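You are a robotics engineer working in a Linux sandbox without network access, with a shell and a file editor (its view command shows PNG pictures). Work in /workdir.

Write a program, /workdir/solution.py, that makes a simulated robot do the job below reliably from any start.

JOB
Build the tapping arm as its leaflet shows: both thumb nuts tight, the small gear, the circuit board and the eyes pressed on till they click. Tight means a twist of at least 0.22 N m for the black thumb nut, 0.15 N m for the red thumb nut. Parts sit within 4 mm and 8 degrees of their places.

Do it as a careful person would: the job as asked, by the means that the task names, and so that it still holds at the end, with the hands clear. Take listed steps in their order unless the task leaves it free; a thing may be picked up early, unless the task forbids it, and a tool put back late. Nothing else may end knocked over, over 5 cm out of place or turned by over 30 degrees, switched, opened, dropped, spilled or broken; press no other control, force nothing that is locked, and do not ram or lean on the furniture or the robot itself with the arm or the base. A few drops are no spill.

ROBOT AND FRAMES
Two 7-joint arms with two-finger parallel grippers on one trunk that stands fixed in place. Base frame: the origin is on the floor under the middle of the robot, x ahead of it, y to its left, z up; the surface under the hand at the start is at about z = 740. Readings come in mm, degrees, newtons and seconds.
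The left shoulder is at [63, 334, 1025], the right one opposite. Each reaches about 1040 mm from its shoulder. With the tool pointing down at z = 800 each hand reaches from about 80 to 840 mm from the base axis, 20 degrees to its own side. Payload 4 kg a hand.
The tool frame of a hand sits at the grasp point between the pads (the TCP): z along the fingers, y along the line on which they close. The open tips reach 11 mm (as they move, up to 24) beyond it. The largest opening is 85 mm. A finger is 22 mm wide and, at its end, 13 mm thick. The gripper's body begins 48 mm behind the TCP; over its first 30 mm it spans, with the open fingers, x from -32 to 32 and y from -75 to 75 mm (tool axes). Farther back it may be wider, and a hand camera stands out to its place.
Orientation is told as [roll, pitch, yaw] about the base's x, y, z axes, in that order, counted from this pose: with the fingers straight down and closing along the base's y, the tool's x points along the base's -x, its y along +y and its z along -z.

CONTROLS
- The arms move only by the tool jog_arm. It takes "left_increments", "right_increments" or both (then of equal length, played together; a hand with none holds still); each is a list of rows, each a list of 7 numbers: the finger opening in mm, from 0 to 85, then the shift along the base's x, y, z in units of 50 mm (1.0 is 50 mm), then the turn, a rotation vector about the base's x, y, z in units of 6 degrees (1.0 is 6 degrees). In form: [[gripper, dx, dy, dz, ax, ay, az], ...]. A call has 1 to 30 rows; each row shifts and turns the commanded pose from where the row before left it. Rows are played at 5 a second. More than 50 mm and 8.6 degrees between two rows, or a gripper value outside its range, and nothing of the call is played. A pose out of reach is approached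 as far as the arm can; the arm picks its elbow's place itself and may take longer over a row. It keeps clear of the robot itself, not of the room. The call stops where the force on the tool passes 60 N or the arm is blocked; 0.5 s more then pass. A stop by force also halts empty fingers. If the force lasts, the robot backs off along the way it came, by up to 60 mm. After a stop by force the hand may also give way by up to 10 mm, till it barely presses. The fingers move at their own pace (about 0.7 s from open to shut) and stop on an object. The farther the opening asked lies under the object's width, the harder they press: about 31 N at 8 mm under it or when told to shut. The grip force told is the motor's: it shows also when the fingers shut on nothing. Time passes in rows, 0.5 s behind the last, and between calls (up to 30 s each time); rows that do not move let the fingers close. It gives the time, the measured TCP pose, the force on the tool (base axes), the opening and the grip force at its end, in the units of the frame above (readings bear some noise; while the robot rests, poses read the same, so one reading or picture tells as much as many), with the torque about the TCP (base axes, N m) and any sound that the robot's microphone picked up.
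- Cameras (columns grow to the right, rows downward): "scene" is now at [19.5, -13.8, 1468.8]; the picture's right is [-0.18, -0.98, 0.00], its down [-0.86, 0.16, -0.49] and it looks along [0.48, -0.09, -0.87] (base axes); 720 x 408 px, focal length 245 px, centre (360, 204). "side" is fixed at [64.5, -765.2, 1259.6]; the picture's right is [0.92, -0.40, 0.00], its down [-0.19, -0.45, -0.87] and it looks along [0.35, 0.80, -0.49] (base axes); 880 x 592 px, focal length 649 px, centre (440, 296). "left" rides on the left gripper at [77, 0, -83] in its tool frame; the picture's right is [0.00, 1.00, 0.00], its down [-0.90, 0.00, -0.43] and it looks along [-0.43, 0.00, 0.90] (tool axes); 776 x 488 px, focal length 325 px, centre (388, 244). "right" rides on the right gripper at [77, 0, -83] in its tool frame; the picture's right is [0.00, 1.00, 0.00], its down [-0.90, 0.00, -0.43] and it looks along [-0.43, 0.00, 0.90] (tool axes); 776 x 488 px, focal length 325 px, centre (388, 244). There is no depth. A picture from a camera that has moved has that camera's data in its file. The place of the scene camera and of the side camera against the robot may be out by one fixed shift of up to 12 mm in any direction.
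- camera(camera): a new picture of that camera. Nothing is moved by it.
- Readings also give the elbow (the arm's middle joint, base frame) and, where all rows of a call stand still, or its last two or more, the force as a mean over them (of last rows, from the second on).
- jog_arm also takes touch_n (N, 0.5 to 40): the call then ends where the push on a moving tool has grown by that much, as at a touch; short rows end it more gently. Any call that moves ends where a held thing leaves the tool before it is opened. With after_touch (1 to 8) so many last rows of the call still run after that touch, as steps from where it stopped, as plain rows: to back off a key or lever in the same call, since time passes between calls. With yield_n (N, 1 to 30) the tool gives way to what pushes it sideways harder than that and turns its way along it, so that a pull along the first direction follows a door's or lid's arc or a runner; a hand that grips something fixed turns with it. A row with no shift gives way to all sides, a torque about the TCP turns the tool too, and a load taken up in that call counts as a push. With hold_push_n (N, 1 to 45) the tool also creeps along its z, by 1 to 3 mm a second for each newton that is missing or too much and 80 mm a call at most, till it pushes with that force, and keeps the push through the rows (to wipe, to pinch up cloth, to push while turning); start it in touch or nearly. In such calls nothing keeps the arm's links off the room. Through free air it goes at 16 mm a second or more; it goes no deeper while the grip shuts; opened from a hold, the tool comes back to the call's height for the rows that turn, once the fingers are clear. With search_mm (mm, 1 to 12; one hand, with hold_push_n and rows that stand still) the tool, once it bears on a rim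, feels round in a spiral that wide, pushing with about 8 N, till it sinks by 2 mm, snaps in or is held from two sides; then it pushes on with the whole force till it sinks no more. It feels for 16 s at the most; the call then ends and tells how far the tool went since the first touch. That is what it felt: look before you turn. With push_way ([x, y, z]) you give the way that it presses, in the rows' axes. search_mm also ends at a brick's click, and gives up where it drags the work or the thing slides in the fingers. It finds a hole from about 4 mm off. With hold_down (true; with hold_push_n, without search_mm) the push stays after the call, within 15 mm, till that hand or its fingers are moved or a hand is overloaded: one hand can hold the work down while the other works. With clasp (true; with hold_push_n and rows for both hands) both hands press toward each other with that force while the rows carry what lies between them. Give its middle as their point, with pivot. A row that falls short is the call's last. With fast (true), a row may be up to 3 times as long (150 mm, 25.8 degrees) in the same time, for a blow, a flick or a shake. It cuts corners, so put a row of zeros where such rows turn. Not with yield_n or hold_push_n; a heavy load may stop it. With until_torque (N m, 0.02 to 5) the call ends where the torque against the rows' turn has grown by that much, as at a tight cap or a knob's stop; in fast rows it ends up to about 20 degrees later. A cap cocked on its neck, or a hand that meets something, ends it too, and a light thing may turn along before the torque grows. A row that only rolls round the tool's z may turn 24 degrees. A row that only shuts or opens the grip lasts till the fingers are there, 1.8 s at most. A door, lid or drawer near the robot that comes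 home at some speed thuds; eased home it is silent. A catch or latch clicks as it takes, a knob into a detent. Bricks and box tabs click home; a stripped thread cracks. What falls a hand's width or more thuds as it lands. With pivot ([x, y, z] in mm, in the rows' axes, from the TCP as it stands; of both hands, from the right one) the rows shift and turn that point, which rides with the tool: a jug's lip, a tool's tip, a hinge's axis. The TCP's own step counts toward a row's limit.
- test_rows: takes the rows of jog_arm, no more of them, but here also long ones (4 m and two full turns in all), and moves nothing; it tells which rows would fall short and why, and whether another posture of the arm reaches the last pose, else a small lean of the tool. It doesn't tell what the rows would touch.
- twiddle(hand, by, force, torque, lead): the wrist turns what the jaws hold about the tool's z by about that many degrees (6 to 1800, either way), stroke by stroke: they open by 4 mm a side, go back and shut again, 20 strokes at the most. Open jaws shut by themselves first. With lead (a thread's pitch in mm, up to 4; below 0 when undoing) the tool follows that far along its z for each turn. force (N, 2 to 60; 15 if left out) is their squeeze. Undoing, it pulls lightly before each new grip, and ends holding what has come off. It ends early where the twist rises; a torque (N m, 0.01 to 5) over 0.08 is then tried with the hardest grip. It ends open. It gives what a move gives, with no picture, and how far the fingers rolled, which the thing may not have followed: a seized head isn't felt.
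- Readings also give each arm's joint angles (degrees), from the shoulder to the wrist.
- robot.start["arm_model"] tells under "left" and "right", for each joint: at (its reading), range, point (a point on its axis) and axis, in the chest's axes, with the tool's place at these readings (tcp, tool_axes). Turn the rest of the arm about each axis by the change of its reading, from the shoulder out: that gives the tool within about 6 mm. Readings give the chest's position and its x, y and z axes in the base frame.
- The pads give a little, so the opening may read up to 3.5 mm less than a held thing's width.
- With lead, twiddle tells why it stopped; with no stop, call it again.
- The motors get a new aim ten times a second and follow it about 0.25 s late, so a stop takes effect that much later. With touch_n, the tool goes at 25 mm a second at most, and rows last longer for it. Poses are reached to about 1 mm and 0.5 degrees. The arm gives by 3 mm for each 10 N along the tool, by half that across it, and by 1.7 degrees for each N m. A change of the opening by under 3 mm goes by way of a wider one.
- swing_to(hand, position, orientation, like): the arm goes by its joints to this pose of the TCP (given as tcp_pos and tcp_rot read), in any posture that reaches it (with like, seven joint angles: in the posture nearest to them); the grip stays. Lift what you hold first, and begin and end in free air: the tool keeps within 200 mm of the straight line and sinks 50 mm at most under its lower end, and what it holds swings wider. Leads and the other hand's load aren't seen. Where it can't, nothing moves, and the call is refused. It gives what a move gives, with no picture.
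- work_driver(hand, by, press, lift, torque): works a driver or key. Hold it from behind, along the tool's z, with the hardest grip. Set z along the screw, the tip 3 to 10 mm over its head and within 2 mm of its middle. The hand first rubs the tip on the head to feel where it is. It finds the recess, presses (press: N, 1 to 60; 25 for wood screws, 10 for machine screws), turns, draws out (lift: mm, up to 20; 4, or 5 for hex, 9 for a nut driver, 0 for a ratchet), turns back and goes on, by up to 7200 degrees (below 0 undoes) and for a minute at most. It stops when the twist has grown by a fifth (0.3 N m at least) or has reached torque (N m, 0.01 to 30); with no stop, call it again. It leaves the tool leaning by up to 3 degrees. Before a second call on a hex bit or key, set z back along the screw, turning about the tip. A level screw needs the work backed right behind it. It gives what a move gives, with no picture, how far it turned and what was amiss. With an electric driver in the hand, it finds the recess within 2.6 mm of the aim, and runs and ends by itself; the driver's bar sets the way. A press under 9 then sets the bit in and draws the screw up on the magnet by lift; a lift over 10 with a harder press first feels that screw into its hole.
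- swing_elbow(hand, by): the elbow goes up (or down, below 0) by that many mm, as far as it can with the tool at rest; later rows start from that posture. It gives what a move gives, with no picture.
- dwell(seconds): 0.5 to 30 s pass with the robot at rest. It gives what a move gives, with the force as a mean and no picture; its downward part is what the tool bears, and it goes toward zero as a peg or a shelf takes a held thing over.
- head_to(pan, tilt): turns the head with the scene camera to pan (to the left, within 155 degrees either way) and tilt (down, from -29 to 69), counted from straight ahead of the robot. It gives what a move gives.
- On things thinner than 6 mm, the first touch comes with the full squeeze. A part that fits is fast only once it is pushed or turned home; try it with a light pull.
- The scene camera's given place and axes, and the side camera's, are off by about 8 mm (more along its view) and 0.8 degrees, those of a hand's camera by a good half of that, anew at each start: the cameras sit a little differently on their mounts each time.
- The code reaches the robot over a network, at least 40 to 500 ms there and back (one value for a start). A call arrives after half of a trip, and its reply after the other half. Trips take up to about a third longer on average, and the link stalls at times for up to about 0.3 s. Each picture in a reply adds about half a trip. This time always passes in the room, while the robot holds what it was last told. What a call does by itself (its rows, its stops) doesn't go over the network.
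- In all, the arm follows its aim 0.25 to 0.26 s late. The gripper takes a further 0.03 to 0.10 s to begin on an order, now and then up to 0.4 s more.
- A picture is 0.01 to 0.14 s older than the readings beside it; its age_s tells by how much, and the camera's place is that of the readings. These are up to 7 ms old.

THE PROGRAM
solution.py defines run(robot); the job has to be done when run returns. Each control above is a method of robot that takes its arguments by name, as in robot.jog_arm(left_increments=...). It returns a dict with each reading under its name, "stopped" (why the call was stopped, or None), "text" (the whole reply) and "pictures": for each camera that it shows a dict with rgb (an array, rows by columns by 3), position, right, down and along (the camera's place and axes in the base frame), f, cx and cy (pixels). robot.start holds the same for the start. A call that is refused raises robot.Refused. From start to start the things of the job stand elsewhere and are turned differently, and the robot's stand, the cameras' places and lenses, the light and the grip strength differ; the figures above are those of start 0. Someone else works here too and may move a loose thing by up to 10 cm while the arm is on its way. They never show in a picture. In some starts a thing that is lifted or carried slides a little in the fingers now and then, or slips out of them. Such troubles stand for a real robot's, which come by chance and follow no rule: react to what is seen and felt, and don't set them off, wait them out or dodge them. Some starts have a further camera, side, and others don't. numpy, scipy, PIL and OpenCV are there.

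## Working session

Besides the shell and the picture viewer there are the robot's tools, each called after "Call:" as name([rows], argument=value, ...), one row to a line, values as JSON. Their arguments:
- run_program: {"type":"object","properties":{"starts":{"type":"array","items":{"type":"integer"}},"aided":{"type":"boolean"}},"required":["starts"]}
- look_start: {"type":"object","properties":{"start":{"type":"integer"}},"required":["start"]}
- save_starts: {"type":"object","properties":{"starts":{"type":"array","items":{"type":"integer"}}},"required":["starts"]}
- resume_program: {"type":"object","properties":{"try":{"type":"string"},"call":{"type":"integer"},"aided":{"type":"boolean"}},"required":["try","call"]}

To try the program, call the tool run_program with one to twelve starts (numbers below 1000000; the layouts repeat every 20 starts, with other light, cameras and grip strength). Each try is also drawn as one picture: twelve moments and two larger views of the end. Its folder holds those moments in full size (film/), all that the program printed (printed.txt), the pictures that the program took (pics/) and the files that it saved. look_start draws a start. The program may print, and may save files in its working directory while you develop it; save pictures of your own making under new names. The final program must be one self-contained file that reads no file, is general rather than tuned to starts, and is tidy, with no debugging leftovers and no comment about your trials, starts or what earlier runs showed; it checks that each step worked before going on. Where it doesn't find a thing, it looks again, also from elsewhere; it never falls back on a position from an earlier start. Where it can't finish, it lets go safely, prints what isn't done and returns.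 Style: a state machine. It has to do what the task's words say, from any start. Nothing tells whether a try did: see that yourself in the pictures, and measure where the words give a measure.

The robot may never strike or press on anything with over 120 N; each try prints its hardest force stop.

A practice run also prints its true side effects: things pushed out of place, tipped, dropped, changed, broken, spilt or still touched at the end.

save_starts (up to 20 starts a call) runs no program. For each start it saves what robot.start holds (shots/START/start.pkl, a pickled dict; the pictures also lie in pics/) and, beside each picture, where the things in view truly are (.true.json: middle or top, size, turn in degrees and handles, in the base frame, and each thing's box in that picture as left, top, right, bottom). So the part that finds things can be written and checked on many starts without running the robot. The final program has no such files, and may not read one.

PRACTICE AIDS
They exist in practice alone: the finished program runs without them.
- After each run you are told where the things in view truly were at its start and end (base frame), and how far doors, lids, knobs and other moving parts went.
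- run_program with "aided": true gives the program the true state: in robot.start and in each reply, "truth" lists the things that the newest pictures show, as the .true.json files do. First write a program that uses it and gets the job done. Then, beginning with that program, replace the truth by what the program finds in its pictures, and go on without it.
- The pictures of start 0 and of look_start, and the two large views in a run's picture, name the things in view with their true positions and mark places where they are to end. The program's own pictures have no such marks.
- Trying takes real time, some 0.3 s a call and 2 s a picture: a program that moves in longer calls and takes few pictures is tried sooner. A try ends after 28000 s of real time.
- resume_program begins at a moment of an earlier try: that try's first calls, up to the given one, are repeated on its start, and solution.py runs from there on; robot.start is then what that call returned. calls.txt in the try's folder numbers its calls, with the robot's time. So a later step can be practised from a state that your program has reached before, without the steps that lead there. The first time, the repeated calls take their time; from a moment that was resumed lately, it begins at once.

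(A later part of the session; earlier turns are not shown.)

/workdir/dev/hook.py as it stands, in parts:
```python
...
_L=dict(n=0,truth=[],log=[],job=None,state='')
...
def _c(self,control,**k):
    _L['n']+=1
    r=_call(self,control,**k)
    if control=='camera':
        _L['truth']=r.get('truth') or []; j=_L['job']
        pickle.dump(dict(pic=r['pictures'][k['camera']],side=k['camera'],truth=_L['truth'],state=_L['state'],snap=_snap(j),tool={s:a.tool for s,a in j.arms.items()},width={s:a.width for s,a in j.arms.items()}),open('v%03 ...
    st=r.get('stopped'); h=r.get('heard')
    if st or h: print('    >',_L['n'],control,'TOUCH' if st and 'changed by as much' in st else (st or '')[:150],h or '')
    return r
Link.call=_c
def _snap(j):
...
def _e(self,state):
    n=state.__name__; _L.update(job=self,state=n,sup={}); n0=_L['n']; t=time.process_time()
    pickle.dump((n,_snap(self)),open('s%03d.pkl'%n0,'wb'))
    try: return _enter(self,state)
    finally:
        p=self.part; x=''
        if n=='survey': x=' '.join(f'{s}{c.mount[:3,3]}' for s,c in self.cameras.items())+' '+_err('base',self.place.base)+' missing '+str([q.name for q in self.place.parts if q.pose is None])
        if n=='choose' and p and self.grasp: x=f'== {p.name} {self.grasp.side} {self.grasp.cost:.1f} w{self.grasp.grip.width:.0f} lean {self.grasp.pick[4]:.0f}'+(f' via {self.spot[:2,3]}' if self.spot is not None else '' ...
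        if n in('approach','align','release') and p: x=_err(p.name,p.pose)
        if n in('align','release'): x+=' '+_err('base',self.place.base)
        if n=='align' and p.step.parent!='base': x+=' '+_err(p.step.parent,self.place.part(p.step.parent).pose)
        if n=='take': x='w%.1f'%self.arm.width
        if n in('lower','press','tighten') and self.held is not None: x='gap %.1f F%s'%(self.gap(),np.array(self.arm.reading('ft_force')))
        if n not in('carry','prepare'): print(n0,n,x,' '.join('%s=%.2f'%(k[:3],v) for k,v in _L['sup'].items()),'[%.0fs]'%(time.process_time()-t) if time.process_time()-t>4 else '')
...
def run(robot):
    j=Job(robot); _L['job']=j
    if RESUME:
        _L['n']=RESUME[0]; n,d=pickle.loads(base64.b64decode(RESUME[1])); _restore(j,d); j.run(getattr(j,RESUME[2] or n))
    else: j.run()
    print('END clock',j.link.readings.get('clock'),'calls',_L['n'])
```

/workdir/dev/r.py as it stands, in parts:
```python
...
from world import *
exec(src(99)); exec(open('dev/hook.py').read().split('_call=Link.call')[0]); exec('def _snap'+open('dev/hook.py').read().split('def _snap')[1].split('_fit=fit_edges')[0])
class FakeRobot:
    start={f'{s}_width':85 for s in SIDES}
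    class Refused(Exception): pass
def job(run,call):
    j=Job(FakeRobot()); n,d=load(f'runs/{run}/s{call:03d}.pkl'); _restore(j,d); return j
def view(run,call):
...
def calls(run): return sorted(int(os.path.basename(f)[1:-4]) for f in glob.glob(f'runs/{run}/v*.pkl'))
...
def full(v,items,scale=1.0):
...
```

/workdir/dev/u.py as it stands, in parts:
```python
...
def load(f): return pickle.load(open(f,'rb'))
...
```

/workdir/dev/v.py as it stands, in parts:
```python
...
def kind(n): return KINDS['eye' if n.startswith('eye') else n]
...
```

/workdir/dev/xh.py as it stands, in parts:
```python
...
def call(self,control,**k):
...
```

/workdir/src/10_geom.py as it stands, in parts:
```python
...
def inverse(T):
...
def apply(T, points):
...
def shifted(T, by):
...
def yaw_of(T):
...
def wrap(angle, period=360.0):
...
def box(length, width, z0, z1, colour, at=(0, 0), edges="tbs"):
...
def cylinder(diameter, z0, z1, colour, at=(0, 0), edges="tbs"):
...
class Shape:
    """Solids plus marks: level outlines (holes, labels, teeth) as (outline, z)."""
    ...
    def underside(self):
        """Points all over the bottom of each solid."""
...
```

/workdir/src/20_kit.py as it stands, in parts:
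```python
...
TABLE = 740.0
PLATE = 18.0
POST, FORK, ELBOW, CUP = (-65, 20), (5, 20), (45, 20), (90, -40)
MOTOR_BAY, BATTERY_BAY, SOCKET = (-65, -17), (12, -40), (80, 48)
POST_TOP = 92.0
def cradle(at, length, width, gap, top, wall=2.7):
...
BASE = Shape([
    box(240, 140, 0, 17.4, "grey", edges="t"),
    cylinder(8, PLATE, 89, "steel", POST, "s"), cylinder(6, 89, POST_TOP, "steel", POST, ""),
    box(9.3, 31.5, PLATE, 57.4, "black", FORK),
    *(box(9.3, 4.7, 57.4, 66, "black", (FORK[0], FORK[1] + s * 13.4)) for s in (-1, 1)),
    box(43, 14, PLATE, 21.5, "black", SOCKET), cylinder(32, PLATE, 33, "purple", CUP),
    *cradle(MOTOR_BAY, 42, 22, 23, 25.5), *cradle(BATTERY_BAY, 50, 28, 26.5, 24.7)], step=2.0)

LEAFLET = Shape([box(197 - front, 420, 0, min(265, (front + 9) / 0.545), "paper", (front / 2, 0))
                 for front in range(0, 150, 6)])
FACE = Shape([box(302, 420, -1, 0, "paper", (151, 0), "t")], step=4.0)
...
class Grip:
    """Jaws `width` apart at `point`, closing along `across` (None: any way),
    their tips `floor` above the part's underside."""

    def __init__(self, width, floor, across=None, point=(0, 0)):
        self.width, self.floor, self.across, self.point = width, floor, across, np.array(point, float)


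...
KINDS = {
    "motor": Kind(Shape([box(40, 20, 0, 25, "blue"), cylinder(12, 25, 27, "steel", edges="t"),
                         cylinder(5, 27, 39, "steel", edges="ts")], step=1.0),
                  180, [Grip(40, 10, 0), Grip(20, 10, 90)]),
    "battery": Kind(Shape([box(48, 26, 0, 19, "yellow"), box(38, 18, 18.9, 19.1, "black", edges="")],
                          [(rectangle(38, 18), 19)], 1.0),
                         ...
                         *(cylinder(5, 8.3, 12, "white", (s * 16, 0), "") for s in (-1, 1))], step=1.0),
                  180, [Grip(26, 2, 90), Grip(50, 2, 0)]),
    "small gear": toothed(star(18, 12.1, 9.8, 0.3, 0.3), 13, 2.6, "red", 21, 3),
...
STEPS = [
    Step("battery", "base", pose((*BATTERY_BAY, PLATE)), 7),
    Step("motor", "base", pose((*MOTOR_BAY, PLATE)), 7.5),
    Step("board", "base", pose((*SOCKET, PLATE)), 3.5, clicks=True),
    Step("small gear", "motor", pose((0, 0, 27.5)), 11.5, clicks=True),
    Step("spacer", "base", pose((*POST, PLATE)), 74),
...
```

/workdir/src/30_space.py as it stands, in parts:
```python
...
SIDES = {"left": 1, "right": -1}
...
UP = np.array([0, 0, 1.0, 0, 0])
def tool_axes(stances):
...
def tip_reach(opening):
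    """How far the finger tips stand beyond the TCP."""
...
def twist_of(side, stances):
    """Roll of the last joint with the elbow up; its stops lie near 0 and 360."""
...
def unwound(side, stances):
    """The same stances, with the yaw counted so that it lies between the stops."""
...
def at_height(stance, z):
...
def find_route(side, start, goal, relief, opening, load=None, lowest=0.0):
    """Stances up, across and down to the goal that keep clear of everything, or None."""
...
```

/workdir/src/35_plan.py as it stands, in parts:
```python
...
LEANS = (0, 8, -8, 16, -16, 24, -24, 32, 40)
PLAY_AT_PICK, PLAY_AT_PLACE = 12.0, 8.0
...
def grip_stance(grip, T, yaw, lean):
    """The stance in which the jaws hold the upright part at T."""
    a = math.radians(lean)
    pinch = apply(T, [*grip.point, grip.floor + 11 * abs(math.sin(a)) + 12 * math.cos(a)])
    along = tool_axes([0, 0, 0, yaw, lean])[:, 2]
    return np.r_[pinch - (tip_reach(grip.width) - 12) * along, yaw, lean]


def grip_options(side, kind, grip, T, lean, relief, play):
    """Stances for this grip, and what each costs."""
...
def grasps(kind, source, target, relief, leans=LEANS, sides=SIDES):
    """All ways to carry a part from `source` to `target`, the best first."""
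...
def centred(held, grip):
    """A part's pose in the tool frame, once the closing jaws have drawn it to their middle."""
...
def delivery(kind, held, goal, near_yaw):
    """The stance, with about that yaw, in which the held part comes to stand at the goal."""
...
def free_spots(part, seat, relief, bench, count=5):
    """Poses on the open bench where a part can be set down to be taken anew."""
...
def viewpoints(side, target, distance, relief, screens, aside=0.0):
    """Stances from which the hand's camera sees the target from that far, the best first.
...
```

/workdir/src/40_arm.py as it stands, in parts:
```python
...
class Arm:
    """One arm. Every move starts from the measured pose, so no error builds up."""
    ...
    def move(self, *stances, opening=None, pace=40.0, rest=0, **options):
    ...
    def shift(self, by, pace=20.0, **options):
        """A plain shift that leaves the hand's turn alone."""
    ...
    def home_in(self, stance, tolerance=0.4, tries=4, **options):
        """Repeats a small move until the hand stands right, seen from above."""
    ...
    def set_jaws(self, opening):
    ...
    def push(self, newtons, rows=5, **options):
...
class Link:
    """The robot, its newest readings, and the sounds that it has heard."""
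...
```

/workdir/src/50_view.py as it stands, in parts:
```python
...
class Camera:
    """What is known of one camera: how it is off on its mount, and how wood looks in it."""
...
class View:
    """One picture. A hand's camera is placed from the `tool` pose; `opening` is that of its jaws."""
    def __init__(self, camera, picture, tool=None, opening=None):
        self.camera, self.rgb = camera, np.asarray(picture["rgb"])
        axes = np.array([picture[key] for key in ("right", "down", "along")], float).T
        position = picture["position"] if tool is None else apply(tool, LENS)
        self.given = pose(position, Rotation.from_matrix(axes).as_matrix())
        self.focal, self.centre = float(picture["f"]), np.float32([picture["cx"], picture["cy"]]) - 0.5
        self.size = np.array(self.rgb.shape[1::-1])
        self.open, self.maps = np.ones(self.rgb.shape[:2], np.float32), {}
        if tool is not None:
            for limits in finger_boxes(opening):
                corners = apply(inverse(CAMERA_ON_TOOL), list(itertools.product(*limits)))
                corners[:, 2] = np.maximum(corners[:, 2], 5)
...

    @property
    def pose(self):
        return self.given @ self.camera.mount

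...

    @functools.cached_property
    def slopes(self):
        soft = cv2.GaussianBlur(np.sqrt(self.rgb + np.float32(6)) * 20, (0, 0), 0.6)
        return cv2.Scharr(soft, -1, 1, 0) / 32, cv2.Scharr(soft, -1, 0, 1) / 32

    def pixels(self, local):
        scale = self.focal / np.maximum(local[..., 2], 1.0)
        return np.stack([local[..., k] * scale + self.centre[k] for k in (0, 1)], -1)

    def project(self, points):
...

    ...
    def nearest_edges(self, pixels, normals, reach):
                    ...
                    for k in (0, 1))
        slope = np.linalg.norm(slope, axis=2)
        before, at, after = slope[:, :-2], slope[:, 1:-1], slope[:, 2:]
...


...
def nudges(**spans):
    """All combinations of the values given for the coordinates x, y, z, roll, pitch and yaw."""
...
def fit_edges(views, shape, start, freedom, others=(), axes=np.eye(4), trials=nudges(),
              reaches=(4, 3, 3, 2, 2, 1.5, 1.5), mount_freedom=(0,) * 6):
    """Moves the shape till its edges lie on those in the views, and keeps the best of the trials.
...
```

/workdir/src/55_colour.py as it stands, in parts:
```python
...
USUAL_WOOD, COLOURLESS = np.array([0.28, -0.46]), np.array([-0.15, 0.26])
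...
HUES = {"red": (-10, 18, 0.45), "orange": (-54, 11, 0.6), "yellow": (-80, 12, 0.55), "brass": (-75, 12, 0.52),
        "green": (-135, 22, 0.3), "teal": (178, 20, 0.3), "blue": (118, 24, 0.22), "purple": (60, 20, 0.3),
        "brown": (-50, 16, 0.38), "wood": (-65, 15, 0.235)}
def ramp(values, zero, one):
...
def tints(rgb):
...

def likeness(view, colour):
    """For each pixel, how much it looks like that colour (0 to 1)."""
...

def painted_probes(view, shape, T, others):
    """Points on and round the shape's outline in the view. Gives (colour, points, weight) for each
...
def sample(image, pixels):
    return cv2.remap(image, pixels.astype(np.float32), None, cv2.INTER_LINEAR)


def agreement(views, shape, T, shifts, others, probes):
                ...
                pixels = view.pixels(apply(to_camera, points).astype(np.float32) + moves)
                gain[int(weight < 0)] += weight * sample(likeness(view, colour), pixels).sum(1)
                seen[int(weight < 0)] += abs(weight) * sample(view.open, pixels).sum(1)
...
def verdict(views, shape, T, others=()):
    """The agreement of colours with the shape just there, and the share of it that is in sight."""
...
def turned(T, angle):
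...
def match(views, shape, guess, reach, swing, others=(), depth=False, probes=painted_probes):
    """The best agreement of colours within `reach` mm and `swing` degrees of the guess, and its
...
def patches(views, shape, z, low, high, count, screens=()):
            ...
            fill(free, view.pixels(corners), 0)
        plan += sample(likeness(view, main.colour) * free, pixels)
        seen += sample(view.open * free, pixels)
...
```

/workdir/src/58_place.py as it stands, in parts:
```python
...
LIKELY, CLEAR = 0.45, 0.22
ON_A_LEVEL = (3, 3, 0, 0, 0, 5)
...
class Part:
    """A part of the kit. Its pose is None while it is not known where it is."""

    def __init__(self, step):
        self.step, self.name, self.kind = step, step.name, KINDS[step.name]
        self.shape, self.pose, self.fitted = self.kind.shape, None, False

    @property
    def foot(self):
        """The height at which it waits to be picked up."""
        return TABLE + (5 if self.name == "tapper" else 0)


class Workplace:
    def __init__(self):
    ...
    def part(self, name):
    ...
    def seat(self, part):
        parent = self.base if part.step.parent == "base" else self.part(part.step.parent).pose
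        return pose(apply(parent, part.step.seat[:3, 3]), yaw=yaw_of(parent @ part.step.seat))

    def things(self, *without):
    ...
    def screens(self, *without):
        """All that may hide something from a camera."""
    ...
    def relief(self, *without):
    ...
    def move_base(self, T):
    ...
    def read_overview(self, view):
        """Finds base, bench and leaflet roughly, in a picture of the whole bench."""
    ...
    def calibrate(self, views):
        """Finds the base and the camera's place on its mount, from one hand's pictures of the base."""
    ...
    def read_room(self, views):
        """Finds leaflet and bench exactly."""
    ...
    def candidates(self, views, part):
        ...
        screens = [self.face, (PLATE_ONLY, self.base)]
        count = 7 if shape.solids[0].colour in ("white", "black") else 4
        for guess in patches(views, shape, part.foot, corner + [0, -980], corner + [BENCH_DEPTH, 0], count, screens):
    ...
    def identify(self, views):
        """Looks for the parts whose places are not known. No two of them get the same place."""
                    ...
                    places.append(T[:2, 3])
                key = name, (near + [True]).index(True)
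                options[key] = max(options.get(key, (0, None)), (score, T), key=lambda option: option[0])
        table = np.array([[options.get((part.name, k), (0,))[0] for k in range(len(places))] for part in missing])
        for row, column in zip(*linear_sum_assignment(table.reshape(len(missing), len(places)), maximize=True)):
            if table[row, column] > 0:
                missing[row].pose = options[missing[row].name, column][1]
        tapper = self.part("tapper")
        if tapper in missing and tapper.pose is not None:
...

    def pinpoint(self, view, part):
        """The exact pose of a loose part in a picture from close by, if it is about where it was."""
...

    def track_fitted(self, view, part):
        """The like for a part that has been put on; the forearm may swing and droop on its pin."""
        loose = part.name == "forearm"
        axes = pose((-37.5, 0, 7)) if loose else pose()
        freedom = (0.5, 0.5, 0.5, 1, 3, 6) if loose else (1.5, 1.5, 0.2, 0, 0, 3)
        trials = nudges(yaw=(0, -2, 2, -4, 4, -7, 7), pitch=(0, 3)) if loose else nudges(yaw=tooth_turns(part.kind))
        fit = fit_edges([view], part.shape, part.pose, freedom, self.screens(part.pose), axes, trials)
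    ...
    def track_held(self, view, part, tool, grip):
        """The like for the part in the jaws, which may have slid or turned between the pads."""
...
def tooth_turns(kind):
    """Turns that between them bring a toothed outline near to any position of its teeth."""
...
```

```bash
cd /workdir && python - <<'E'
s=open('src/20_kit.py').read()
s=s.replace('''LEAFLET = Shape([box(197 - front, 420, 0, min(265, (front + 9) / 0.545), "paper", (front / 2, 0))
                 for front in range(0, 150, 6)])''','''LEAFLET = Shape([box(197 - front, 420, 0, min(265, (front + 3) / 0.545), "paper", (front / 2, 0))
                 for front in range(0, 147, 3)])''')
s=s.replace('''    box(240, 140, 0, 17.4, "grey", edges="t"),
    cylinder(8, PLATE, 89, "steel", POST, "s"), cylinder(6, 89, POST_TOP, "steel", POST, ""),
    box(9.3, 31.5, PLATE, 57.4, "black", FORK),
    *(box(9.3, 4.7, 57.4, 66, "black", (FORK[0], FORK[1] + s * 13.4)) for s in (-1, 1)),
    box(43, 14, PLATE, 21.5, "black", SOCKET), cylinder(32, PLATE, 33, "purple", CUP),
    *cradle(MOTOR_BAY, 42, 22, 23, 25.5), *cradle(BATTERY_BAY, 50, 28, 26.5, 24.7)], step=2.0)''','''    box(239.4, 139.5, 0.5, 17.4, "grey", edges="tb"),
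    cylinder(7.8, PLATE, 89, "steel", POST, "s"), cylinder(6, 89, POST_TOP, "steel", POST, ""),
    box(9.2, 31.4, PLATE, 57.3, "black", FORK),
    *(box(9.2, 4.6, 57.3, 66, "black", (FORK[0], FORK[1] + s * 13.4)) for s in (-1, 1)),
    box(43, 14, PLATE, 22, "black", SOCKET), cylinder(31.9, PLATE, 33.5, "purple", (89.5, -39.8)),
    *cradle(MOTOR_BAY, 41.7, 21.7, 22.7, 25.8), *cradle(BATTERY_BAY, 49.7, 27.7, 26.6, 24.9)], step=2.0)''')
s=s.replace('''POST, FORK, ELBOW, CUP = (-65, 20), (5, 20), (45, 20), (90, -40)
MOTOR_BAY, BATTERY_BAY, SOCKET = (-65, -17), (12, -40), (80, 48)''','''POST, FORK, SOCKET = (-65, 20), (5, 20), (80, 47.7)
MOTOR_BAY, BATTERY_BAY = (-65, -17), (12, -40)''')
s=s.replace('''    """Jaws `width` apart at `point`, closing along `across` (None: any way),
    their tips `floor` above the part's underside."""

    def __init__(self, width, floor, across=None, point=(0, 0)):
        self.width, self.floor, self.across, self.point = width, floor, across, np.array(point, float)''','''    """Jaws `width` apart at `point`, closing along `across` (None: any way), their tips
    `floor` above the part's underside and moved `aside` along the pads."""

    def __init__(self, width, floor, across=None, point=(0, 0), aside=0.0):
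        self.width, self.floor, self.across = width, floor, across
        self.point, self.aside = np.array(point, float), aside''')
s=s.replace("180, [Grip(26, 2, 90), Grip(50, 2, 0)]),","180, [Grip(26, 2, 90), *(Grip(50, 2, 0, aside=aside) for aside in (0, 7, -7))]),")
open('src/20_kit.py','w').write(s)
s=open('src/35_plan.py').read()
s=s.replace('''    along = tool_axes([0, 0, 0, yaw, lean])[:, 2]
    return np.r_[pinch - (tip_reach(grip.width) - 12) * along, yaw, lean]''','''    offset = tool_axes([0, 0, 0, yaw, lean]) @ [0, 0, 12 - tip_reach(grip.width)]
    return np.r_[pinch + offset + apply(pose(yaw=yaw), (grip.aside, 0, 0)), yaw, lean]''')
open('src/35_plan.py','w').write(s)
E
cat > dev/t16.py <<'E'
from r import *
rng=np.random.default_rng(int(sys.argv[1])); bad=0; N=0; t0=time.time()
while time.time()-t0<200:
    T=np.array([rng.choice([355,355,405,455,455,505,705]),rng.choice([-290,-340,-390,-440]),740.])
    w=Workplace(); w.rough=False; w.bench=pose(T+[-150,710,0]); dl=rng.choice([0,0,-rng.uniform(0,20)]); w.leaflet=pose(T+[237+dl,330,0])
    dx=rng.uniform(10,50); yaw=-90+rng.uniform(-15,15)+180*(rng.random()<.2); w.base=pose(T+[dx,330+rng.uniform(-30,45),0],yaw=yaw)
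    gap=w.leaflet[0,3]-96.5-apply(w.base,BASE.corners)[:,0].max()
    if gap<3: continue
    w.part('tapper').pose=pose(T+[0,0,5]); out=[]
    for p in w.parts:
        rel=w.relief(p.pose); seat=w.seat(p); best=np.inf
        for lean in ((0,) if p.step.thread else LEANS):
            for side,g in itertools.product(SIDES,p.kind.grips):
                best=min(best,grip_options(side,p.kind,g,seat,lean,rel,PLAY_AT_PLACE)[1].min())
            if best<3: break
        if best>5: out.append(f'{p.name}:{best:.0f}')
        p.pose=seat; p.fitted=True
    N+=1; bad+=any('inf' in o for o in out)
    if out: print(T[:2],'dx %.0f dl %.0f yaw %.0f gap %.0f'%(dx,dl,yaw,gap),*out)
print(bad,N)
E
python dev/t16.py 1 > /tmp/a & python dev/t16.py 2 > /tmp/b; wait; cat /tmp/a /tmp/b | sort -k10 -n | awk 'NR%2' | head -70; tail -qn1 /tmp/a /tmp/b
```

```text
6 59
[ 455. -440.] dx 35 dl -11 yaw -90 gap 24 board:6
[ 705. -290.] dx 13 dl 0 yaw -79 gap 37 red nut:inf
[ 705. -290.] dx 41 dl 0 yaw -103 gap 4 black nut:inf red nut:inf
[ 705. -340.] dx 22 dl 0 yaw -83 gap 34 board:8 black nut:inf red nut:inf
[ 705. -390.] dx 22 dl 0 yaw 78 gap 26 red nut:inf
[ 705. -440.] dx 17 dl -10 yaw -90 gap 43 black nut:inf red nut:inf
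[ 705. -440.] dx 38 dl 0 yaw 80 gap 13 red nut:inf
6 59
6 59
```

```bash
cd /workdir && cat > dev/t17.py <<'E'
from r import *
np.set_printoptions(precision=1,suppress=True,linewidth=200)
run=sys.argv[1]
for c in calls(run):
    d=load(f'runs/{run}/v{c:03d}.pkl'); L['truth']=d['truth']
    if d['snap']['part'] is None or d['snap']['part']<9 or d['state'] not in('align','release'): continue
    B=d['snap']['base']; out=[]
    for t in d['truth']:
        n=N.get(t['name'])
        if n in('forearm','tapper','upper arm') and 'centre' in t: out.append(f"{n} {apply(inverse(B),t['centre'])} y{wrap(t['yaw']-yaw_of(B)):.0f} t{t['tilt']} f{t['foot_top_z'][0]-740:.0f}")
    print(c,d['state'],STEPS[d['snap']['part']].name,'|',' | '.join(out))
E
python dev/t17.py 014_start1; grep -h -A3 twiddle runs/010_start13/printed.txt | cut -c1-600 | head -20
```

```text
262 align forearm | upper arm [-9.6 19.7 76. ] y-0 t0 f57 | forearm [ 67.3  -9.6 119. ] y-54 t0 f109 | tapper [330.3  -1.6  50. ] y-0 t0 f5
270 release forearm | upper arm [-9.2 20.2 76. ] y-0 t0 f57 | forearm [ 68.6 -10.1  79. ] y-52 t4 f66 | tapper [330.7  -1.   50. ] y-0 t0 f5
281 align tapper | upper arm [-9.3 20.3 76. ] y-0 t0 f57 | forearm [ 68.6 -10.   79. ] y-52 t4 f66 | tapper [ 88.5 -37.1 141. ] y-7 t1 f96
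292 align tapper | upper arm [-9.3 20.4 76. ] y-0 t0 f57 | forearm [68.5 -9.9 79. ] y-52 t4 f66 | tapper [ 89.4 -37.  141. ] y-7 t2 f96
300 release tapper | upper arm [-9.4 20.4 76. ] y-0 t0 f57 | forearm [ 68.5 -10.   79. ] y-51 t4 f66 | tapper [ 91.3 -39.1  63. ] y-6 t4 f17
311 align red nut | upper arm [-9.1 20.2 76. ] y-0 t0 f57 | forearm [ 68.7 -10.2  79. ] y-51 t4 f66 | tapper [ 91.6 -39.3  63. ] y-6 t4 f17
323 release red nut | upper arm [-9.2 20.2 76. ] y-0 t0 f57 | forearm [68.7 -9.2 81. ] y-50 t0 f71 | tapper [ 92.5 -38.3  64. ] y-8 t0 f19
334 align eye | upper arm [-9.8 19.9 76. ] y-0 t0 f57 | forearm [68.  -9.6 81. ] y-50 t0 f71 | tapper [ 91.8 -38.7  64. ] y-8 t0 f19
340 release eye | upper arm [-9.8 19.9 76. ] y-0 t0 f57 | forearm [68.1 -9.4 81. ] y-51 t0 f71 | tapper [ 91.9 -38.5  64. ] y-8 t0 f19
351 align eye | upper arm [-9.9 20.  76. ] y-0 t0 f57 | forearm [68.  -9.4 81. ] y-51 t0 f71 | tapper [ 91.9 -38.5  64. ] y-8 t0 f19
358 release eye | upper arm [-9.5 20.3 76. ] y-0 t0 f57 | forearm [68.3 -9.1 81. ] y-50 t0 f71 | tapper [ 92.2 -38.2  64. ] y-8 t0 f19
   >> twiddle fingers rolled: 720.0|strokes: 5
twiddled 701.6 [  -0.1    0.3   10.  -180.2   -0.3] F [-0.7  0.2  0.5] Tz -0.02 w 37.7
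  truth [('base', [540.0, 16.0], [740.0, 831.0], -86.0, 0), ('forearm', [534.0, -51.0], [806.0, 833.0], -139.0, 4), ('red nut', [562.0, -27.0], [829.0, 841.0], 165.0, 0)]
   >> twiddle fingers rolled: 720.0|strokes: 5
twiddled 760.9 [   0.3    0.4    8.6 -180.5    0.1] F [-0.5  0.8  0.5] Tz 0.0 w 37.7
  truth [('base', [540.0, 16.0], [740.0, 831.0], -86.0, 0), ('forearm', [534.0, -51.0], [806.0, 833.0], -139.0, 4), ('red nut', [562.0, -27.0], [827.0, 839.0], 165.0, 0)]
   >> twiddle fingers rolled: 720.0|strokes: 5
twiddled 818.9 [  -0.    -0.     7.2 -180.6    0.6] F [ 0.6 -0.5  1.1] Tz 0.01 w 37.7
  truth [('base', [540.0, 16.0], [740.0, 831.0], -86.0, 0), ('forearm', [534.0, -51.0], [809.0, 831.0], -139.0, 1), ('red nut', [562.0, -27.0], [825.0, 837.0], 165.0, 0)]
   >> twiddle fingers rolled: 210.0|strokes: 4|stopped: the twist at the wrist rose to the torque asked for
twiddled 855.3 [  0.2   1.    7.  -41.1  -0.3] F [ 0.4 -0.7  0.5] Tz 0.0 w 37.7
  truth [('base', [540.0, 16.0], [740.0, 831.0], -86.0, 0), ('forearm', [534.0, -51.0], [811.0, 831.0], -139.0, 0), ('red nut', [562.0, -27.0], [825.0, 837.0], -57.0, 0)]
  truth [('base', [540.0, 16.0], [740.0, 831.0], -86.0, 0), ('forearm', [534.0, -51.0], [811.0, 831.0], -139.0, 0), ('tapper', [506.0, -75.0], [759.0, 849.0], -90.0, 0)]
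eye picked 874.1 [ 0.1  0.1 -0.6  0.2  0.1] F [0.4 0.1 0.2] Tz 0.0 w 16.9
```

```bash
cd /workdir && python - <<'E'
s=open('src/50_view.py').read()
s=s.replace("self.open, self.maps = np.ones(self.rgb.shape[:2], np.float32), {}","self.open = np.full(self.rgb.shape[:2], 255, np.uint8)")
s=s.replace('''    @functools.cached_property
    def slopes(self):
        soft = cv2.GaussianBlur(np.sqrt(self.rgb + np.float32(6)) * 20, (0, 0), 0.6)
        return cv2.Scharr(soft, -1, 1, 0) / 32, cv2.Scharr(soft, -1, 0, 1) / 32
''','''    @functools.cached_property
    def slopes(self):
        soft = cv2.GaussianBlur(np.sqrt(self.rgb + np.float32(6)) * 20, (0, 0), 0.6)
        return [cv2.Scharr(soft, -1, 1 - k, k).astype(np.int16) for k in (0, 1)]

    @functools.cached_property
    def colours(self):
        return {name: (like * self.open).astype(np.uint8) for name, like in likenesses(self.rgb, self.camera.wood)}
''')
s=s.replace("slope = np.linalg.norm(slope, axis=2)","slope = np.linalg.norm(slope, axis=2) / 32")
open('src/50_view.py','w').write(s)
s=open('src/55_colour.py').read()
a=s.index('def likeness(view'); b=s.index('def painted_probes')
s=s[:a]+'''def likenesses(rgb, wood):
    """Each colour's name, and how much each pixel looks like it (0 to 1)."""
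    tint = tints(rgb) - np.float32(wood + [*COLOURLESS, 0])
    hue, strength, light = np.degrees(np.arctan2(tint[..., 1], tint[..., 0])), np.hypot(tint[..., 0], tint[..., 1]), tint[..., 2]
    for name, (middle, tolerance, least) in HUES.items():
        like = ramp(np.abs(wrap(hue - middle)), 1.5 * tolerance, 0.7 * tolerance) * ramp(strength, 0.8 * least, 1.2 * least)
        if name == "wood":
            like *= ramp(light, -0.7, -0.3)
            yield "paper", 1 - like
        yield name, like
    yield "black", ramp(light, 0.15, -0.55) * ramp(strength + 0.25 * np.minimum(light + 0.8, 0), 0.3, 0.17)
    yield "steel", ramp(strength, 0.65, 0.45)
    yield "white", ramp(strength, 0.25, 0.14) * ramp(light, -0.8, -0.3)
    yield "grey", ramp(strength, 0.25, 0.14) * ramp(light, -1.3, -0.8) * ramp(light, 0.25, 0.05)


'''+s[b:]
s=s.replace("cv2.INTER_LINEAR)\n","cv2.INTER_LINEAR) / np.float32(255)\n")
s=s.replace("sample(likeness(view, colour), pixels)","sample(view.colours[colour], pixels)")
s=s.replace("sample(likeness(view, main.colour) * free, pixels)","sample(view.colours[main.colour] * free, pixels)")
open('src/55_colour.py','w').write(s)

s=open('src/58_place.py').read()
s=s.replace('''    """A part of the kit. Its pose is None while it is not known where it is."""

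    def __init__(self, step):
        self.step, self.name, self.kind = step, step.name, KINDS[step.name]
        self.shape, self.pose, self.fitted = self.kind.shape, None, False
''','''    """A part of the kit. Its pose is None while it is not known where it is."""

    def __init__(self, step):
        self.step, self.name, self.kind = step, step.name, KINDS[step.name]
        self.shape, self.colour = self.kind.shape, self.kind.shape.solids[0].colour
        self.pose = self.lead = None
        self.fitted, self.refuted = False, []

    def lose(self):
        """It is not where it was; that place is the lead for the search."""
        self.lead, self.pose = np.r_[self.pose[:2, 3], TABLE], None
        self.refuted.append(self.lead[:2])
''')
s=s.replace('''        parent = self.base if part.step.parent == "base" else self.part(part.step.parent).pose
        return pose(apply(parent, part.step.seat[:3, 3]), yaw=yaw_of(parent @ part.step.seat))
''','''        """The upright pose of a part under the mouth of its guide."""
        step = part.step
        parent = self.base if step.parent == "base" else self.part(step.parent).pose
        mouth = parent @ shifted(step.seat, (0, 0, step.entry))
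        return pose(mouth[:3, 3] - (0, 0, step.entry), yaw=yaw_of(mouth))
''')
s=s.replace('''count = 7 if shape.solids[0].colour in''','''count = 7 if part.colour in''')
s=s.replace('''                key = name, (near + [True]).index(True)
''','''                key = name, (near + [True]).index(True)
                score *= 0.7 ** sum(np.linalg.norm(T[:2, 3] - place) < 8 for place in part.refuted)
''')
s=s.replace('''                missing[row].pose = options[missing[row].name, column][1]
''','''                missing[row].pose, missing[row].lead = options[missing[row].name, column][1], None
''')
a=s.index('    def pinpoint'); b=s.index('    def track_fitted')
s=s[:a]+'''    def review(self, view):
        """Notes the loose parts that are gone from where the view shows their places."""
        for part in self.parts:
            if part.pose is not None and not part.fitted:
                others = self.screens(part.pose, self.block)
                near = np.linalg.norm(view.eye - part.pose[:3, 3]) < 260
                if near and verdict([view], part.shape, part.pose, others)[1] > 0.9:
                    if match([view], part.shape, part.pose, 4.5, 0, others)[0] < 0.15:
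                        part.lose()

    def pinpoint(self, view, part):
        """Measures a loose part in a picture from close by. False if it is not about where it was."""
        others = self.screens(part.pose, self.block)
        score, T = match([view], part.shape, part.pose, 10, 12 if part.kind.period else 0, others)
        twins = [twin for twin in self.parts if twin.kind.teeth and twin.colour == part.colour and twin is not part]
        fit, *rivals = (fit_lying(view, each.kind, T, others) for each in [part] + twins * bool(part.kind.teeth))
        if score > 0.3 and fit.support > max([CLEAR] + [rival.support for rival in rivals]):
            part.pose = fit.pose
            return True
        for each in [part] + twins * (score > 0.3):
            if each.pose is not None and not each.fitted:
                each.lose()
        return False

    def track_base(self, view):
        """Brings the base's pose up to date from a picture from close by."""
        others = self.screens(self.base)
        fit = fit_edges([view], BASE, self.base, (2, 2, 0, 0, 0, 1), others,
                        trials=nudges(x=(0, -3, 3), y=(0, -3, 3)), reaches=(6, 4, 3, 2, 2, 1.5, 1.5))
        found = fit.support > CLEAR and verdict([view], BASE, fit.pose, others)[0] > 0.3
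        if found:
            self.move_base(fit.pose)
        return found

    def find_base(self, view):
        """The like from farther off, for a base that has been moved."""
        score, T = match([view], BASE, self.base, 130, 45, [self.face])
        if score > 0.3:
            self.move_base(T)
        return score > 0.3 and self.track_base(view)

'''+s[b:]
s=s.replace('''        axes = pose((-37.5, 0, 7)) if loose else pose()
        freedom = (0.5, 0.5, 0.5, 1, 3, 6) if loose else (1.5, 1.5, 0.2, 0, 0, 3)
        trials = nudges(yaw=(0, -2, 2, -4, 4, -7, 7), pitch=(0, 3)) if loose''','''        axes = pose((-37.5, 0, 7)) if loose else pose()
        freedom = (0.5, 0.5, 0.5, 1, 3, 6) if loose else (1.5, 1.5, 0.2, 0, 0, 3)
        trials = nudges(yaw=(0, -2, 2, -4, 4, -7, 7), pitch=(0, 3, -3)) if loose''')
s+='''

def fit_lying(view, kind, T, others):
    """The best fit of a part that lies about at T, whichever way round."""
    turns = tooth_turns(kind) + ([180] if kind.period == 360 else [])
    trials = nudges(x=(0, -1.5, 1.5), y=(0, -1.5, 1.5))
    return max((fit_edges([view], kind.shape, turned(T, turn_), ON_A_LEVEL, others, trials=trials) for turn_ in turns),
               key=lambda fit: fit.support)
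'''
open('src/58_place.py','w').write(s)
E
cat > src/60_job.py <<'E'


# --------------------------------------------------------------------------
# The job, as a state machine: each state is a method that returns the next
# --------------------------------------------------------------------------

HOVER = 55.0
PARKING = {side: unwound(side, (260, 620 * sign, 1100, 100 * sign, 0)) for side, sign in SIDES.items()}
# Places on the bench, from its near left corner, at which each hand looks.
SIGHTS = {"left": [(120, -130), (350, -90)], "right": [(120, -720), (360, -690)]}
PATIENCE = 8


class Setback(Exception):
    """Something did not go as planned; the job goes on from what is known."""


class Defeat(Exception):
    """The job cannot be finished."""


class Job:
    def __init__(self, robot):
        self.link, self.place = Link(robot), Workplace()
        self.arms = {side: Arm(self.link, side) for side in SIDES}
        self.cameras = {name: Camera(name) for name in ("scene", *SIDES)}
        self.part = self.grasp = self.held = self.spot = None
        self.setbacks = 0

    def run(self, state=None):
        state = state or self.prepare
        while state:
            try:
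                state = self.enter(state)
            except (Setback, self.link.robot.Refused) as setback:
                print(f"{state.__name__}: {setback}")
                self.setbacks += 1
                state = None if state == self.give_up else self.recover if self.setbacks <= PATIENCE else self.give_up
            except Defeat as defeat:
                print(f"{state.__name__}: {defeat}")
                state = None if state == self.give_up else self.give_up

    def enter(self, state):
        return state()

    # ---- Means that the states share

    @property
    def arm(self):
        return self.arms[self.grasp.side]

    def check(self, stopped):
        if stopped:
            raise Setback(stopped)

    def route(self, arm, goal, opening=0):
        loaded = self.held is not None and arm is self.arm
        load = apply(self.held, self.part.shape.underside) if loaded else None
        relief = self.place.relief(self.part.pose) if loaded else self.place.relief()
        return find_route(arm.side, arm.stance, goal, relief, max(arm.width, opening), load)

    def travel(self, arm, goal, opening=None):
        """Takes a hand, and what it holds, along a clear route. The other hand gets out of the way first."""
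        for other in self.arms.values():
            if other is not arm and goal is not PARKING[arm.side]:
                self.park(other)
        route = self.route(arm, goal, opening or 0)
        if route is None:
            raise Setback("there is no clear way")
        self.check(arm.move(route[0]) or arm.move(*route[1:], opening=opening, rest=1))

    def park(self, arm):
        if np.linalg.norm((arm.stance - PARKING[arm.side])[:3]) > 20:
            self.travel(arm, PARKING[arm.side])

    def look(self, arm):
        if self.held is not None:
            self.part.pose = self.arm.tool @ self.held
        picture = self.link.call("camera", camera=arm.side)["pictures"][arm.side]
        return View(self.cameras[arm.side], picture, arm.tool, arm.width)

    def look_at(self, arm, target, distance, twist=None, aside=0.0):
        """A list with a view of the target, empty if the hand cannot get one."""
        stances = viewpoints(arm.side, target, distance, self.place.relief(), [self.place.face], aside)
        if twist is not None:
            stances = stances[np.abs(twist_of(arm.side, stances) - twist) < 35]
        for stance in stances[:3]:
            if self.route(arm, stance, 85):
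                self.travel(arm, stance, 85 if self.held is None else None)
                return [self.look(arm)]
        return []

    # ---- States: getting to know the workplace

    def prepare(self):
        """Both hands go up, into an elbow-up posture and out of the head's view."""
        for side, arm in self.arms.items():
            sign = SIDES[side]
            self.check(arm.move(at_height(arm.stance, 1130), opening=85))
            self.link.call("swing_to", hand=side, position=[370, 330 * sign, 1130], orientation=[0, 0, 70 * sign],
                           like=[0, 0, 0, 90, 0, 90, 110])
            self.check(arm.move(PARKING[side]))
        return self.overview

    def overview(self):
        for aim in (None, (0, 55), (-20, 48), (20, 48)):
            if aim:
                self.link.call("head_to", pan=aim[0], tilt=aim[1])
            picture = self.link.call("camera", camera="scene")["pictures"]["scene"]
            if self.place.read_overview(View(self.cameras["scene"], picture)):
                return self.survey
        raise Defeat("the base, the bench or the leaflet is not to be seen")

    def survey(self):
        """Each hand's camera is calibrated on the base; then the parts are looked for in all its pictures."""
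        place, views = self.place, []
        for side, arm in self.arms.items():
            own = []
            for k, twist in enumerate((60, 120, 180, 180, 240, 300)[::SIDES[side]]):
                own += self.look_at(arm, apply(place.base, (0, 0, 25)), 270, twist, 90 * (-1) ** k)
            for x, y in SIGHTS[side]:
                own += self.look_at(arm, apply(place.bench, (x, y, 0)), 330)
            if not own or not place.calibrate(own):
                raise Setback(f"the {side} hand's camera did not find the base")
            views += own
        if not place.read_room(views):
            raise Setback("the leaflet or the bench was not found again")
        place.identify(views)
        return self.choose

    def search(self):
        """Looks for lost parts round their last places, then for the needed one all over the bench."""
        place = self.place
        for part in place.parts:
            if part.lead is not None:
                lead, part.lead = part.lead, None
                for side in sorted(SIDES, key=lambda side: -SIDES[side] * lead[1]):
                    views = self.look_at(self.arms[side], lead, 280, aside=60) if part.pose is None else []
                    if views:
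                        place.review(views[0])
                        place.identify(views)
        for twist, side in itertools.product((None, 100, 260), SIDES):
            for x, y in [(130, -400 + 100 * SIDES[side])] + SIGHTS[side]:
                if self.part.pose is not None:
                    return self.choose
                views = self.look_at(self.arms[side], apply(place.bench, (x, y, 0)), 280, twist)
                if views:
                    place.identify(views)
        raise Defeat(f"the {self.part.name} is not to be found")

    # ---- States: fetching a part

    def choose(self):
        """Takes the leaflet's next part and plans how to carry it, if need be by way of a free spot."""
        place = self.place
        self.part = part = next((part for part in place.parts if not part.fitted), None)
        if part is None:
            return self.finish
        if place.part("tapper").pose is None:
            self.part = place.part("tapper")
        if self.part.pose is None or any(part.lead is not None for part in place.parts):
            return self.search
        relief, seat = place.relief(part.pose), place.seat(part)
        leans = (0,) if part.step.thread else LEANS
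        direct = grasps(part.kind, part.pose, seat, relief, leans)
        self.grasp, self.spot = direct[0] if direct else None, None
        if not direct or direct[0].cost > 9:
            best = direct[0].cost - 3 if direct else np.inf
            for spot in free_spots(part, seat, relief, place.bench):
                first, second = grasps(part.kind, part.pose, spot, relief), grasps(part.kind, spot, seat, relief, leans)
                if first and second and max(first[0].cost, second[0].cost) < best:
                    best, self.grasp, self.spot = max(first[0].cost, second[0].cost), first[0], spot
        if self.grasp is None:
            raise Defeat(f"no hand can take the {part.name} to its place")
        return self.approach

    def approach(self):
        """Looks at the part from just above it; it may have been moved meanwhile."""
        part, grasp, arm = self.part, self.grasp, self.arm
        self.travel(arm, grasp.pick + HOVER * UP, min(85, grasp.grip.width + PLAY_AT_PICK))
        view, before = self.look(arm), part.pose
        if not self.place.pinpoint(view, part):
            raise Setback(f"the {part.name} is not where it was")
        self.place.review(view)
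        turn_ = wrap(yaw_of(part.pose) - yaw_of(before), part.kind.period) if part.kind.period else 0.0
        if np.linalg.norm(part.pose[:2, 3] - before[:2, 3]) > 6 or abs(turn_) > 10:
            return self.choose
        if any(part.lead is not None for part in self.place.parts):
            return self.search
        grasp.pick = grip_stance(grasp.grip, part.pose, grasp.pick[3] + turn_, grasp.pick[4])
        return self.take

    def take(self):
        part, grasp, arm = self.part, self.grasp, self.arm
        above = min(part.shape.high[2] - grasp.grip.floor + 6, 30)
        self.check(arm.move(grasp.pick + (above + 10) * UP, pace=15) or arm.move(grasp.pick + above * UP, pace=5)
                   or arm.move(grasp.pick, pace=3, touch_n=5))
        arm.set_jaws(0)
        if not -4 < arm.width - grasp.grip.width < 2:
            raise Setback(f"the jaws did not close on the {part.name}")
        self.held = centred(inverse(arm.tool) @ part.pose, grasp.grip)
        self.look(arm)
        return self.carry

    # ---- States: putting it on

    def target(self):
        """The stance that brings the held part to its seat, or to the spot where it is to be set down."""
        goal = self.place.seat(self.part) if self.spot is None else self.spot
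        return delivery(self.part.kind, self.held, goal, self.grasp.place[3])

    def entry(self):
        return self.part.step.entry if self.spot is None else 2.0

    def carry(self):
        self.travel(self.arm, self.target() + (self.entry() + 14) * UP)
        return self.align

    def align(self):
        """Measures the part in the jaws and its seat in one picture, and brings the one over the other."""
        part, place, arm = self.part, self.place, self.arm
        view = self.look(arm)
        if not place.track_held(view, part, arm.tool, self.grasp.grip):
            raise Setback(f"the {part.name} is not to be seen in the jaws")
        self.held = inverse(arm.tool) @ part.pose
        if self.spot is None:
            if not place.track_base(view):
                return self.find_base
            if part.step.parent != "base":
                place.track_fitted(view, place.part(part.step.parent))
        self.check(arm.home_in(self.target() + (self.entry() + 4) * UP))
        return self.lower

    def find_base(self):
        self.check(self.arm.shift((0, 0, 80)))
        for twist in (None, 100, 260):
            views = self.look_at(self.arm, self.place.base[:3, 3], 330, twist)
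            if views and self.place.find_base(views[0]):
                raise Setback("the base is not where it was")
        raise Defeat("the base is not to be found")

    def gap(self):
        return self.arm.stance[2] - self.target()[2]

    def sink(self, to_gap):
        """Goes down to that gap or till the part touches; where it stops short, it feels for the way in."""
        for feel in (True, True, False):
            self.arm.shift((0, 0, max(to_gap - 12, -4) - self.gap()), pace=1.5, touch_n=3)
            if self.gap() <= to_gap or "snap" in self.link.sounds:
                return
            if feel:
                self.arm.push(6, search_mm=3)
        raise Setback(f"the {self.part.name} stopped {self.gap():.1f} mm short")

    def lower(self):
        step, arm = self.part.step, self.arm
        self.link.sounds.clear()
        if self.spot is not None:
            arm.shift((0, 0, -self.gap() - 4), pace=1.5, touch_n=3)
            return self.release
        if step.name == "tapper":
            return self.thread_through
        self.sink(1.5 + step.thread + (step.entry - 3 if step.clicks else 0))
        return self.press if step.clicks else self.tighten if step.thread else self.release

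    def thread_through(self):
        """The tapper goes into the forearm's hole, swings the forearm over the cup, and goes down into that."""
        arm = self.arm
        self.sink(48)
        error = apply(self.place.base, (*CUP, 0)) - (arm.tool @ self.held)[:3, 3]
        self.check(arm.shift((*error[:2], 0), pace=1))
        self.sink(3.5)
        return self.release

    def press(self):
        for newtons in (6, 10, 14, 18, 22, 26):
            if "snap" not in self.link.sounds:
                self.arm.push(newtons, rows=4, yield_n=3)
        self.arm.push(1)
        if "snap" not in self.link.sounds:
            raise Setback(f"the {self.part.name} did not click")
        return self.release

    def tighten(self):
        step, arm, rolled = self.part.step, self.arm, 0.0
        for _ in range(8):
            reply = self.link.call("twiddle", hand=arm.side, by=720, torque=step.torque, lead=step.lead)
            rolled += reply["fingers rolled"]
            if "torque asked for" in (reply["stopped"] or ""):
                break
        else:
            raise Defeat(f"the {step.name} does not get tight")
        if rolled / 360 * step.lead < step.thread - 2.5:
            raise Defeat(f"the {step.name} got tight before it was down")
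        return self.release

    def release(self):
        """Lets go, rises, and checks that the part has stayed where it belongs."""
        part, place, arm = self.part, self.place, self.arm
        goal = place.seat(part) if self.spot is None else self.spot
        part.pose = pose(goal[:3, 3], yaw=yaw_of(arm.tool @ self.held))
        self.held = None
        arm.set_jaws(max(arm.width, self.grasp.grip.width + PLAY_AT_PLACE))
        self.check(arm.shift((0, 0, HOVER), pace=12))
        if self.spot is None:
            part.fitted = True
            view = self.look(arm)
            place.track_base(view)
            place.track_fitted(view, part)
            self.setbacks = 0
        return self.choose

    # ---- States: setbacks and the end

    def recover(self):
        if self.place.rough:
            return self.prepare if self.place.base is None else self.overview
        if self.held is not None and self.arm.width < self.grasp.grip.width - 6:
            self.part.pose = self.arm.tool @ self.held
            self.part.lose()
            self.held = None
        if self.held is None:
            if self.grasp:
                self.arm.set_jaws(max(self.arm.width, self.grasp.grip.width + PLAY_AT_PICK))
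                self.arm.shift((0, 0, 30))
            return self.choose
        self.arm.shift((0, 0, max(0, self.entry() + 14 - self.gap())), pace=8)
        return self.carry

    def finish(self):
        for arm in self.arms.values():
            self.park(arm)
        print("The tapping arm is built.")

    def give_up(self):
        print("Not done:", ", ".join(part.name for part in self.place.parts if not part.fitted))


def run(robot):
    Job(robot).run()
E
sed -i 's/^POST, FORK, SOCKET = .*/POST, FORK, SOCKET, CUP = (-65, 20), (5, 20), (80, 47.7), (90, -40)/' src/20_kit.py
grep -n "rolled" dev/x5b.py dev/xh.py | head -5
python - <<'E'
s=open('/workdir/dev/hook.py').read()
s=s.replace("_call=Link.call\n","""_call=Link.call
_print=print; _log=open('log.txt','w',buffering=1)
def print(*a):
    _print(*a,file=_log)
    if isinstance(a[0],str) and not a[0].startswith('  '): _print(_L['n'],*[str(x)[:110] for x in a])
""",1)
s=s.replace("""    st=r.get('stopped'); h=r.get('heard')
    if st or h: print('    >',_L['n'],control,'TOUCH' if st and 'changed by as much' in st else (st or '')[:150],h or '')
""","""    st=r.get('stopped'); h=r.get('heard')
    if control=='twiddle': print('    >',_L['n'],'twiddle',{k:v for k,v in r.items() if 'roll' in k or 'stroke' in k},st or '',h or '')
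    elif st or h: print('    >',_L['n'],control,'TOUCH' if st and 'changed by as much' in st else 'SEARCHED' if st and 'sank and bears' in st else (st or '')[:250],h or '')
""")
s=s.replace("""    print('END clock',j.link.readings.get('clock'),'calls',_L['n'])""","""    import resource; print('  END clock',j.link.readings.get('clock'),'calls',_L['n'],'cpu',time.process_time(),'MB',resource.getrusage(0).ru_maxrss//1024)""")
s=s.replace("if n in('lower','press','tighten')","if n in('lower','press','tighten','thread_through')")
open('/workdir/dev/hook.py','w').write(s)
E
python dev/mk.py dev; cat > dev/t18.py <<'E'
from r import *
import resource
run=sys.argv[1]; j0=job(run,7); V={s:[] for s in SIDES}; t=time.time()
for c in calls(run):
    j,v,d=view(run,c)
    if d['state']=='survey': v.camera=j0.cameras[d['side']]; V[d['side']].append(v)
    elif d['state']!='overview': break
p=j0.place
for s in SIDES: print(p.calibrate(V[s]),p.base[:3,3],j0.cameras[s].mount[:3,3],time.time()-t)
A=V['left']+V['right']; print(p.read_room(A),time.time()-t); p.identify(A); print([q.name for q in p.parts if q.pose is None],time.time()-t,resource.getrusage(0).ru_maxrss//1024)
E
python dev/t18.py 014_start6
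```

```text
1688 lines
True [439.4   9.8 740. ] [ 2.5 -4.1  2.4] 5.638885498046875
True [439.5   9.9 740. ] [-0.2 -4.  16.8] 10.823540687561035
True 13.713757514953613
[] 37.46111011505127 318
```

```bash
cd /workdir && grep -n ">>" -B3 dev/xh.py | cut -c1-260 | head; sed -i 's/rolled += reply\["fingers rolled"\]/rolled += reply.get("fingers rolled", 720)/' src/60_job.py && python dev/mk.py dev && (nohup bash -c 'for i in $(seq 60); do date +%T; free -m | sed -n 2p; ps -eo rss,pcpu,cmd --sort=-rss | head -3 | cut -c1-100; sleep 20; done' > /tmp/mon.txt 2>&1 &)
```

```text
5-    r=_c(self,control,**k)
6-    x=[l[:330] for l in r['text'].splitlines() if not l.startswith(('left_','right_','chest','head p','clock','taken','truth')) and 'joints allow' not in l and 'stops so far' not in l]
7-    x=['TOUCH' if 'changed by as much' in l else l for l in x]
8:    if x: print('   >>',control,'|'.join(x))
1688 lines
```

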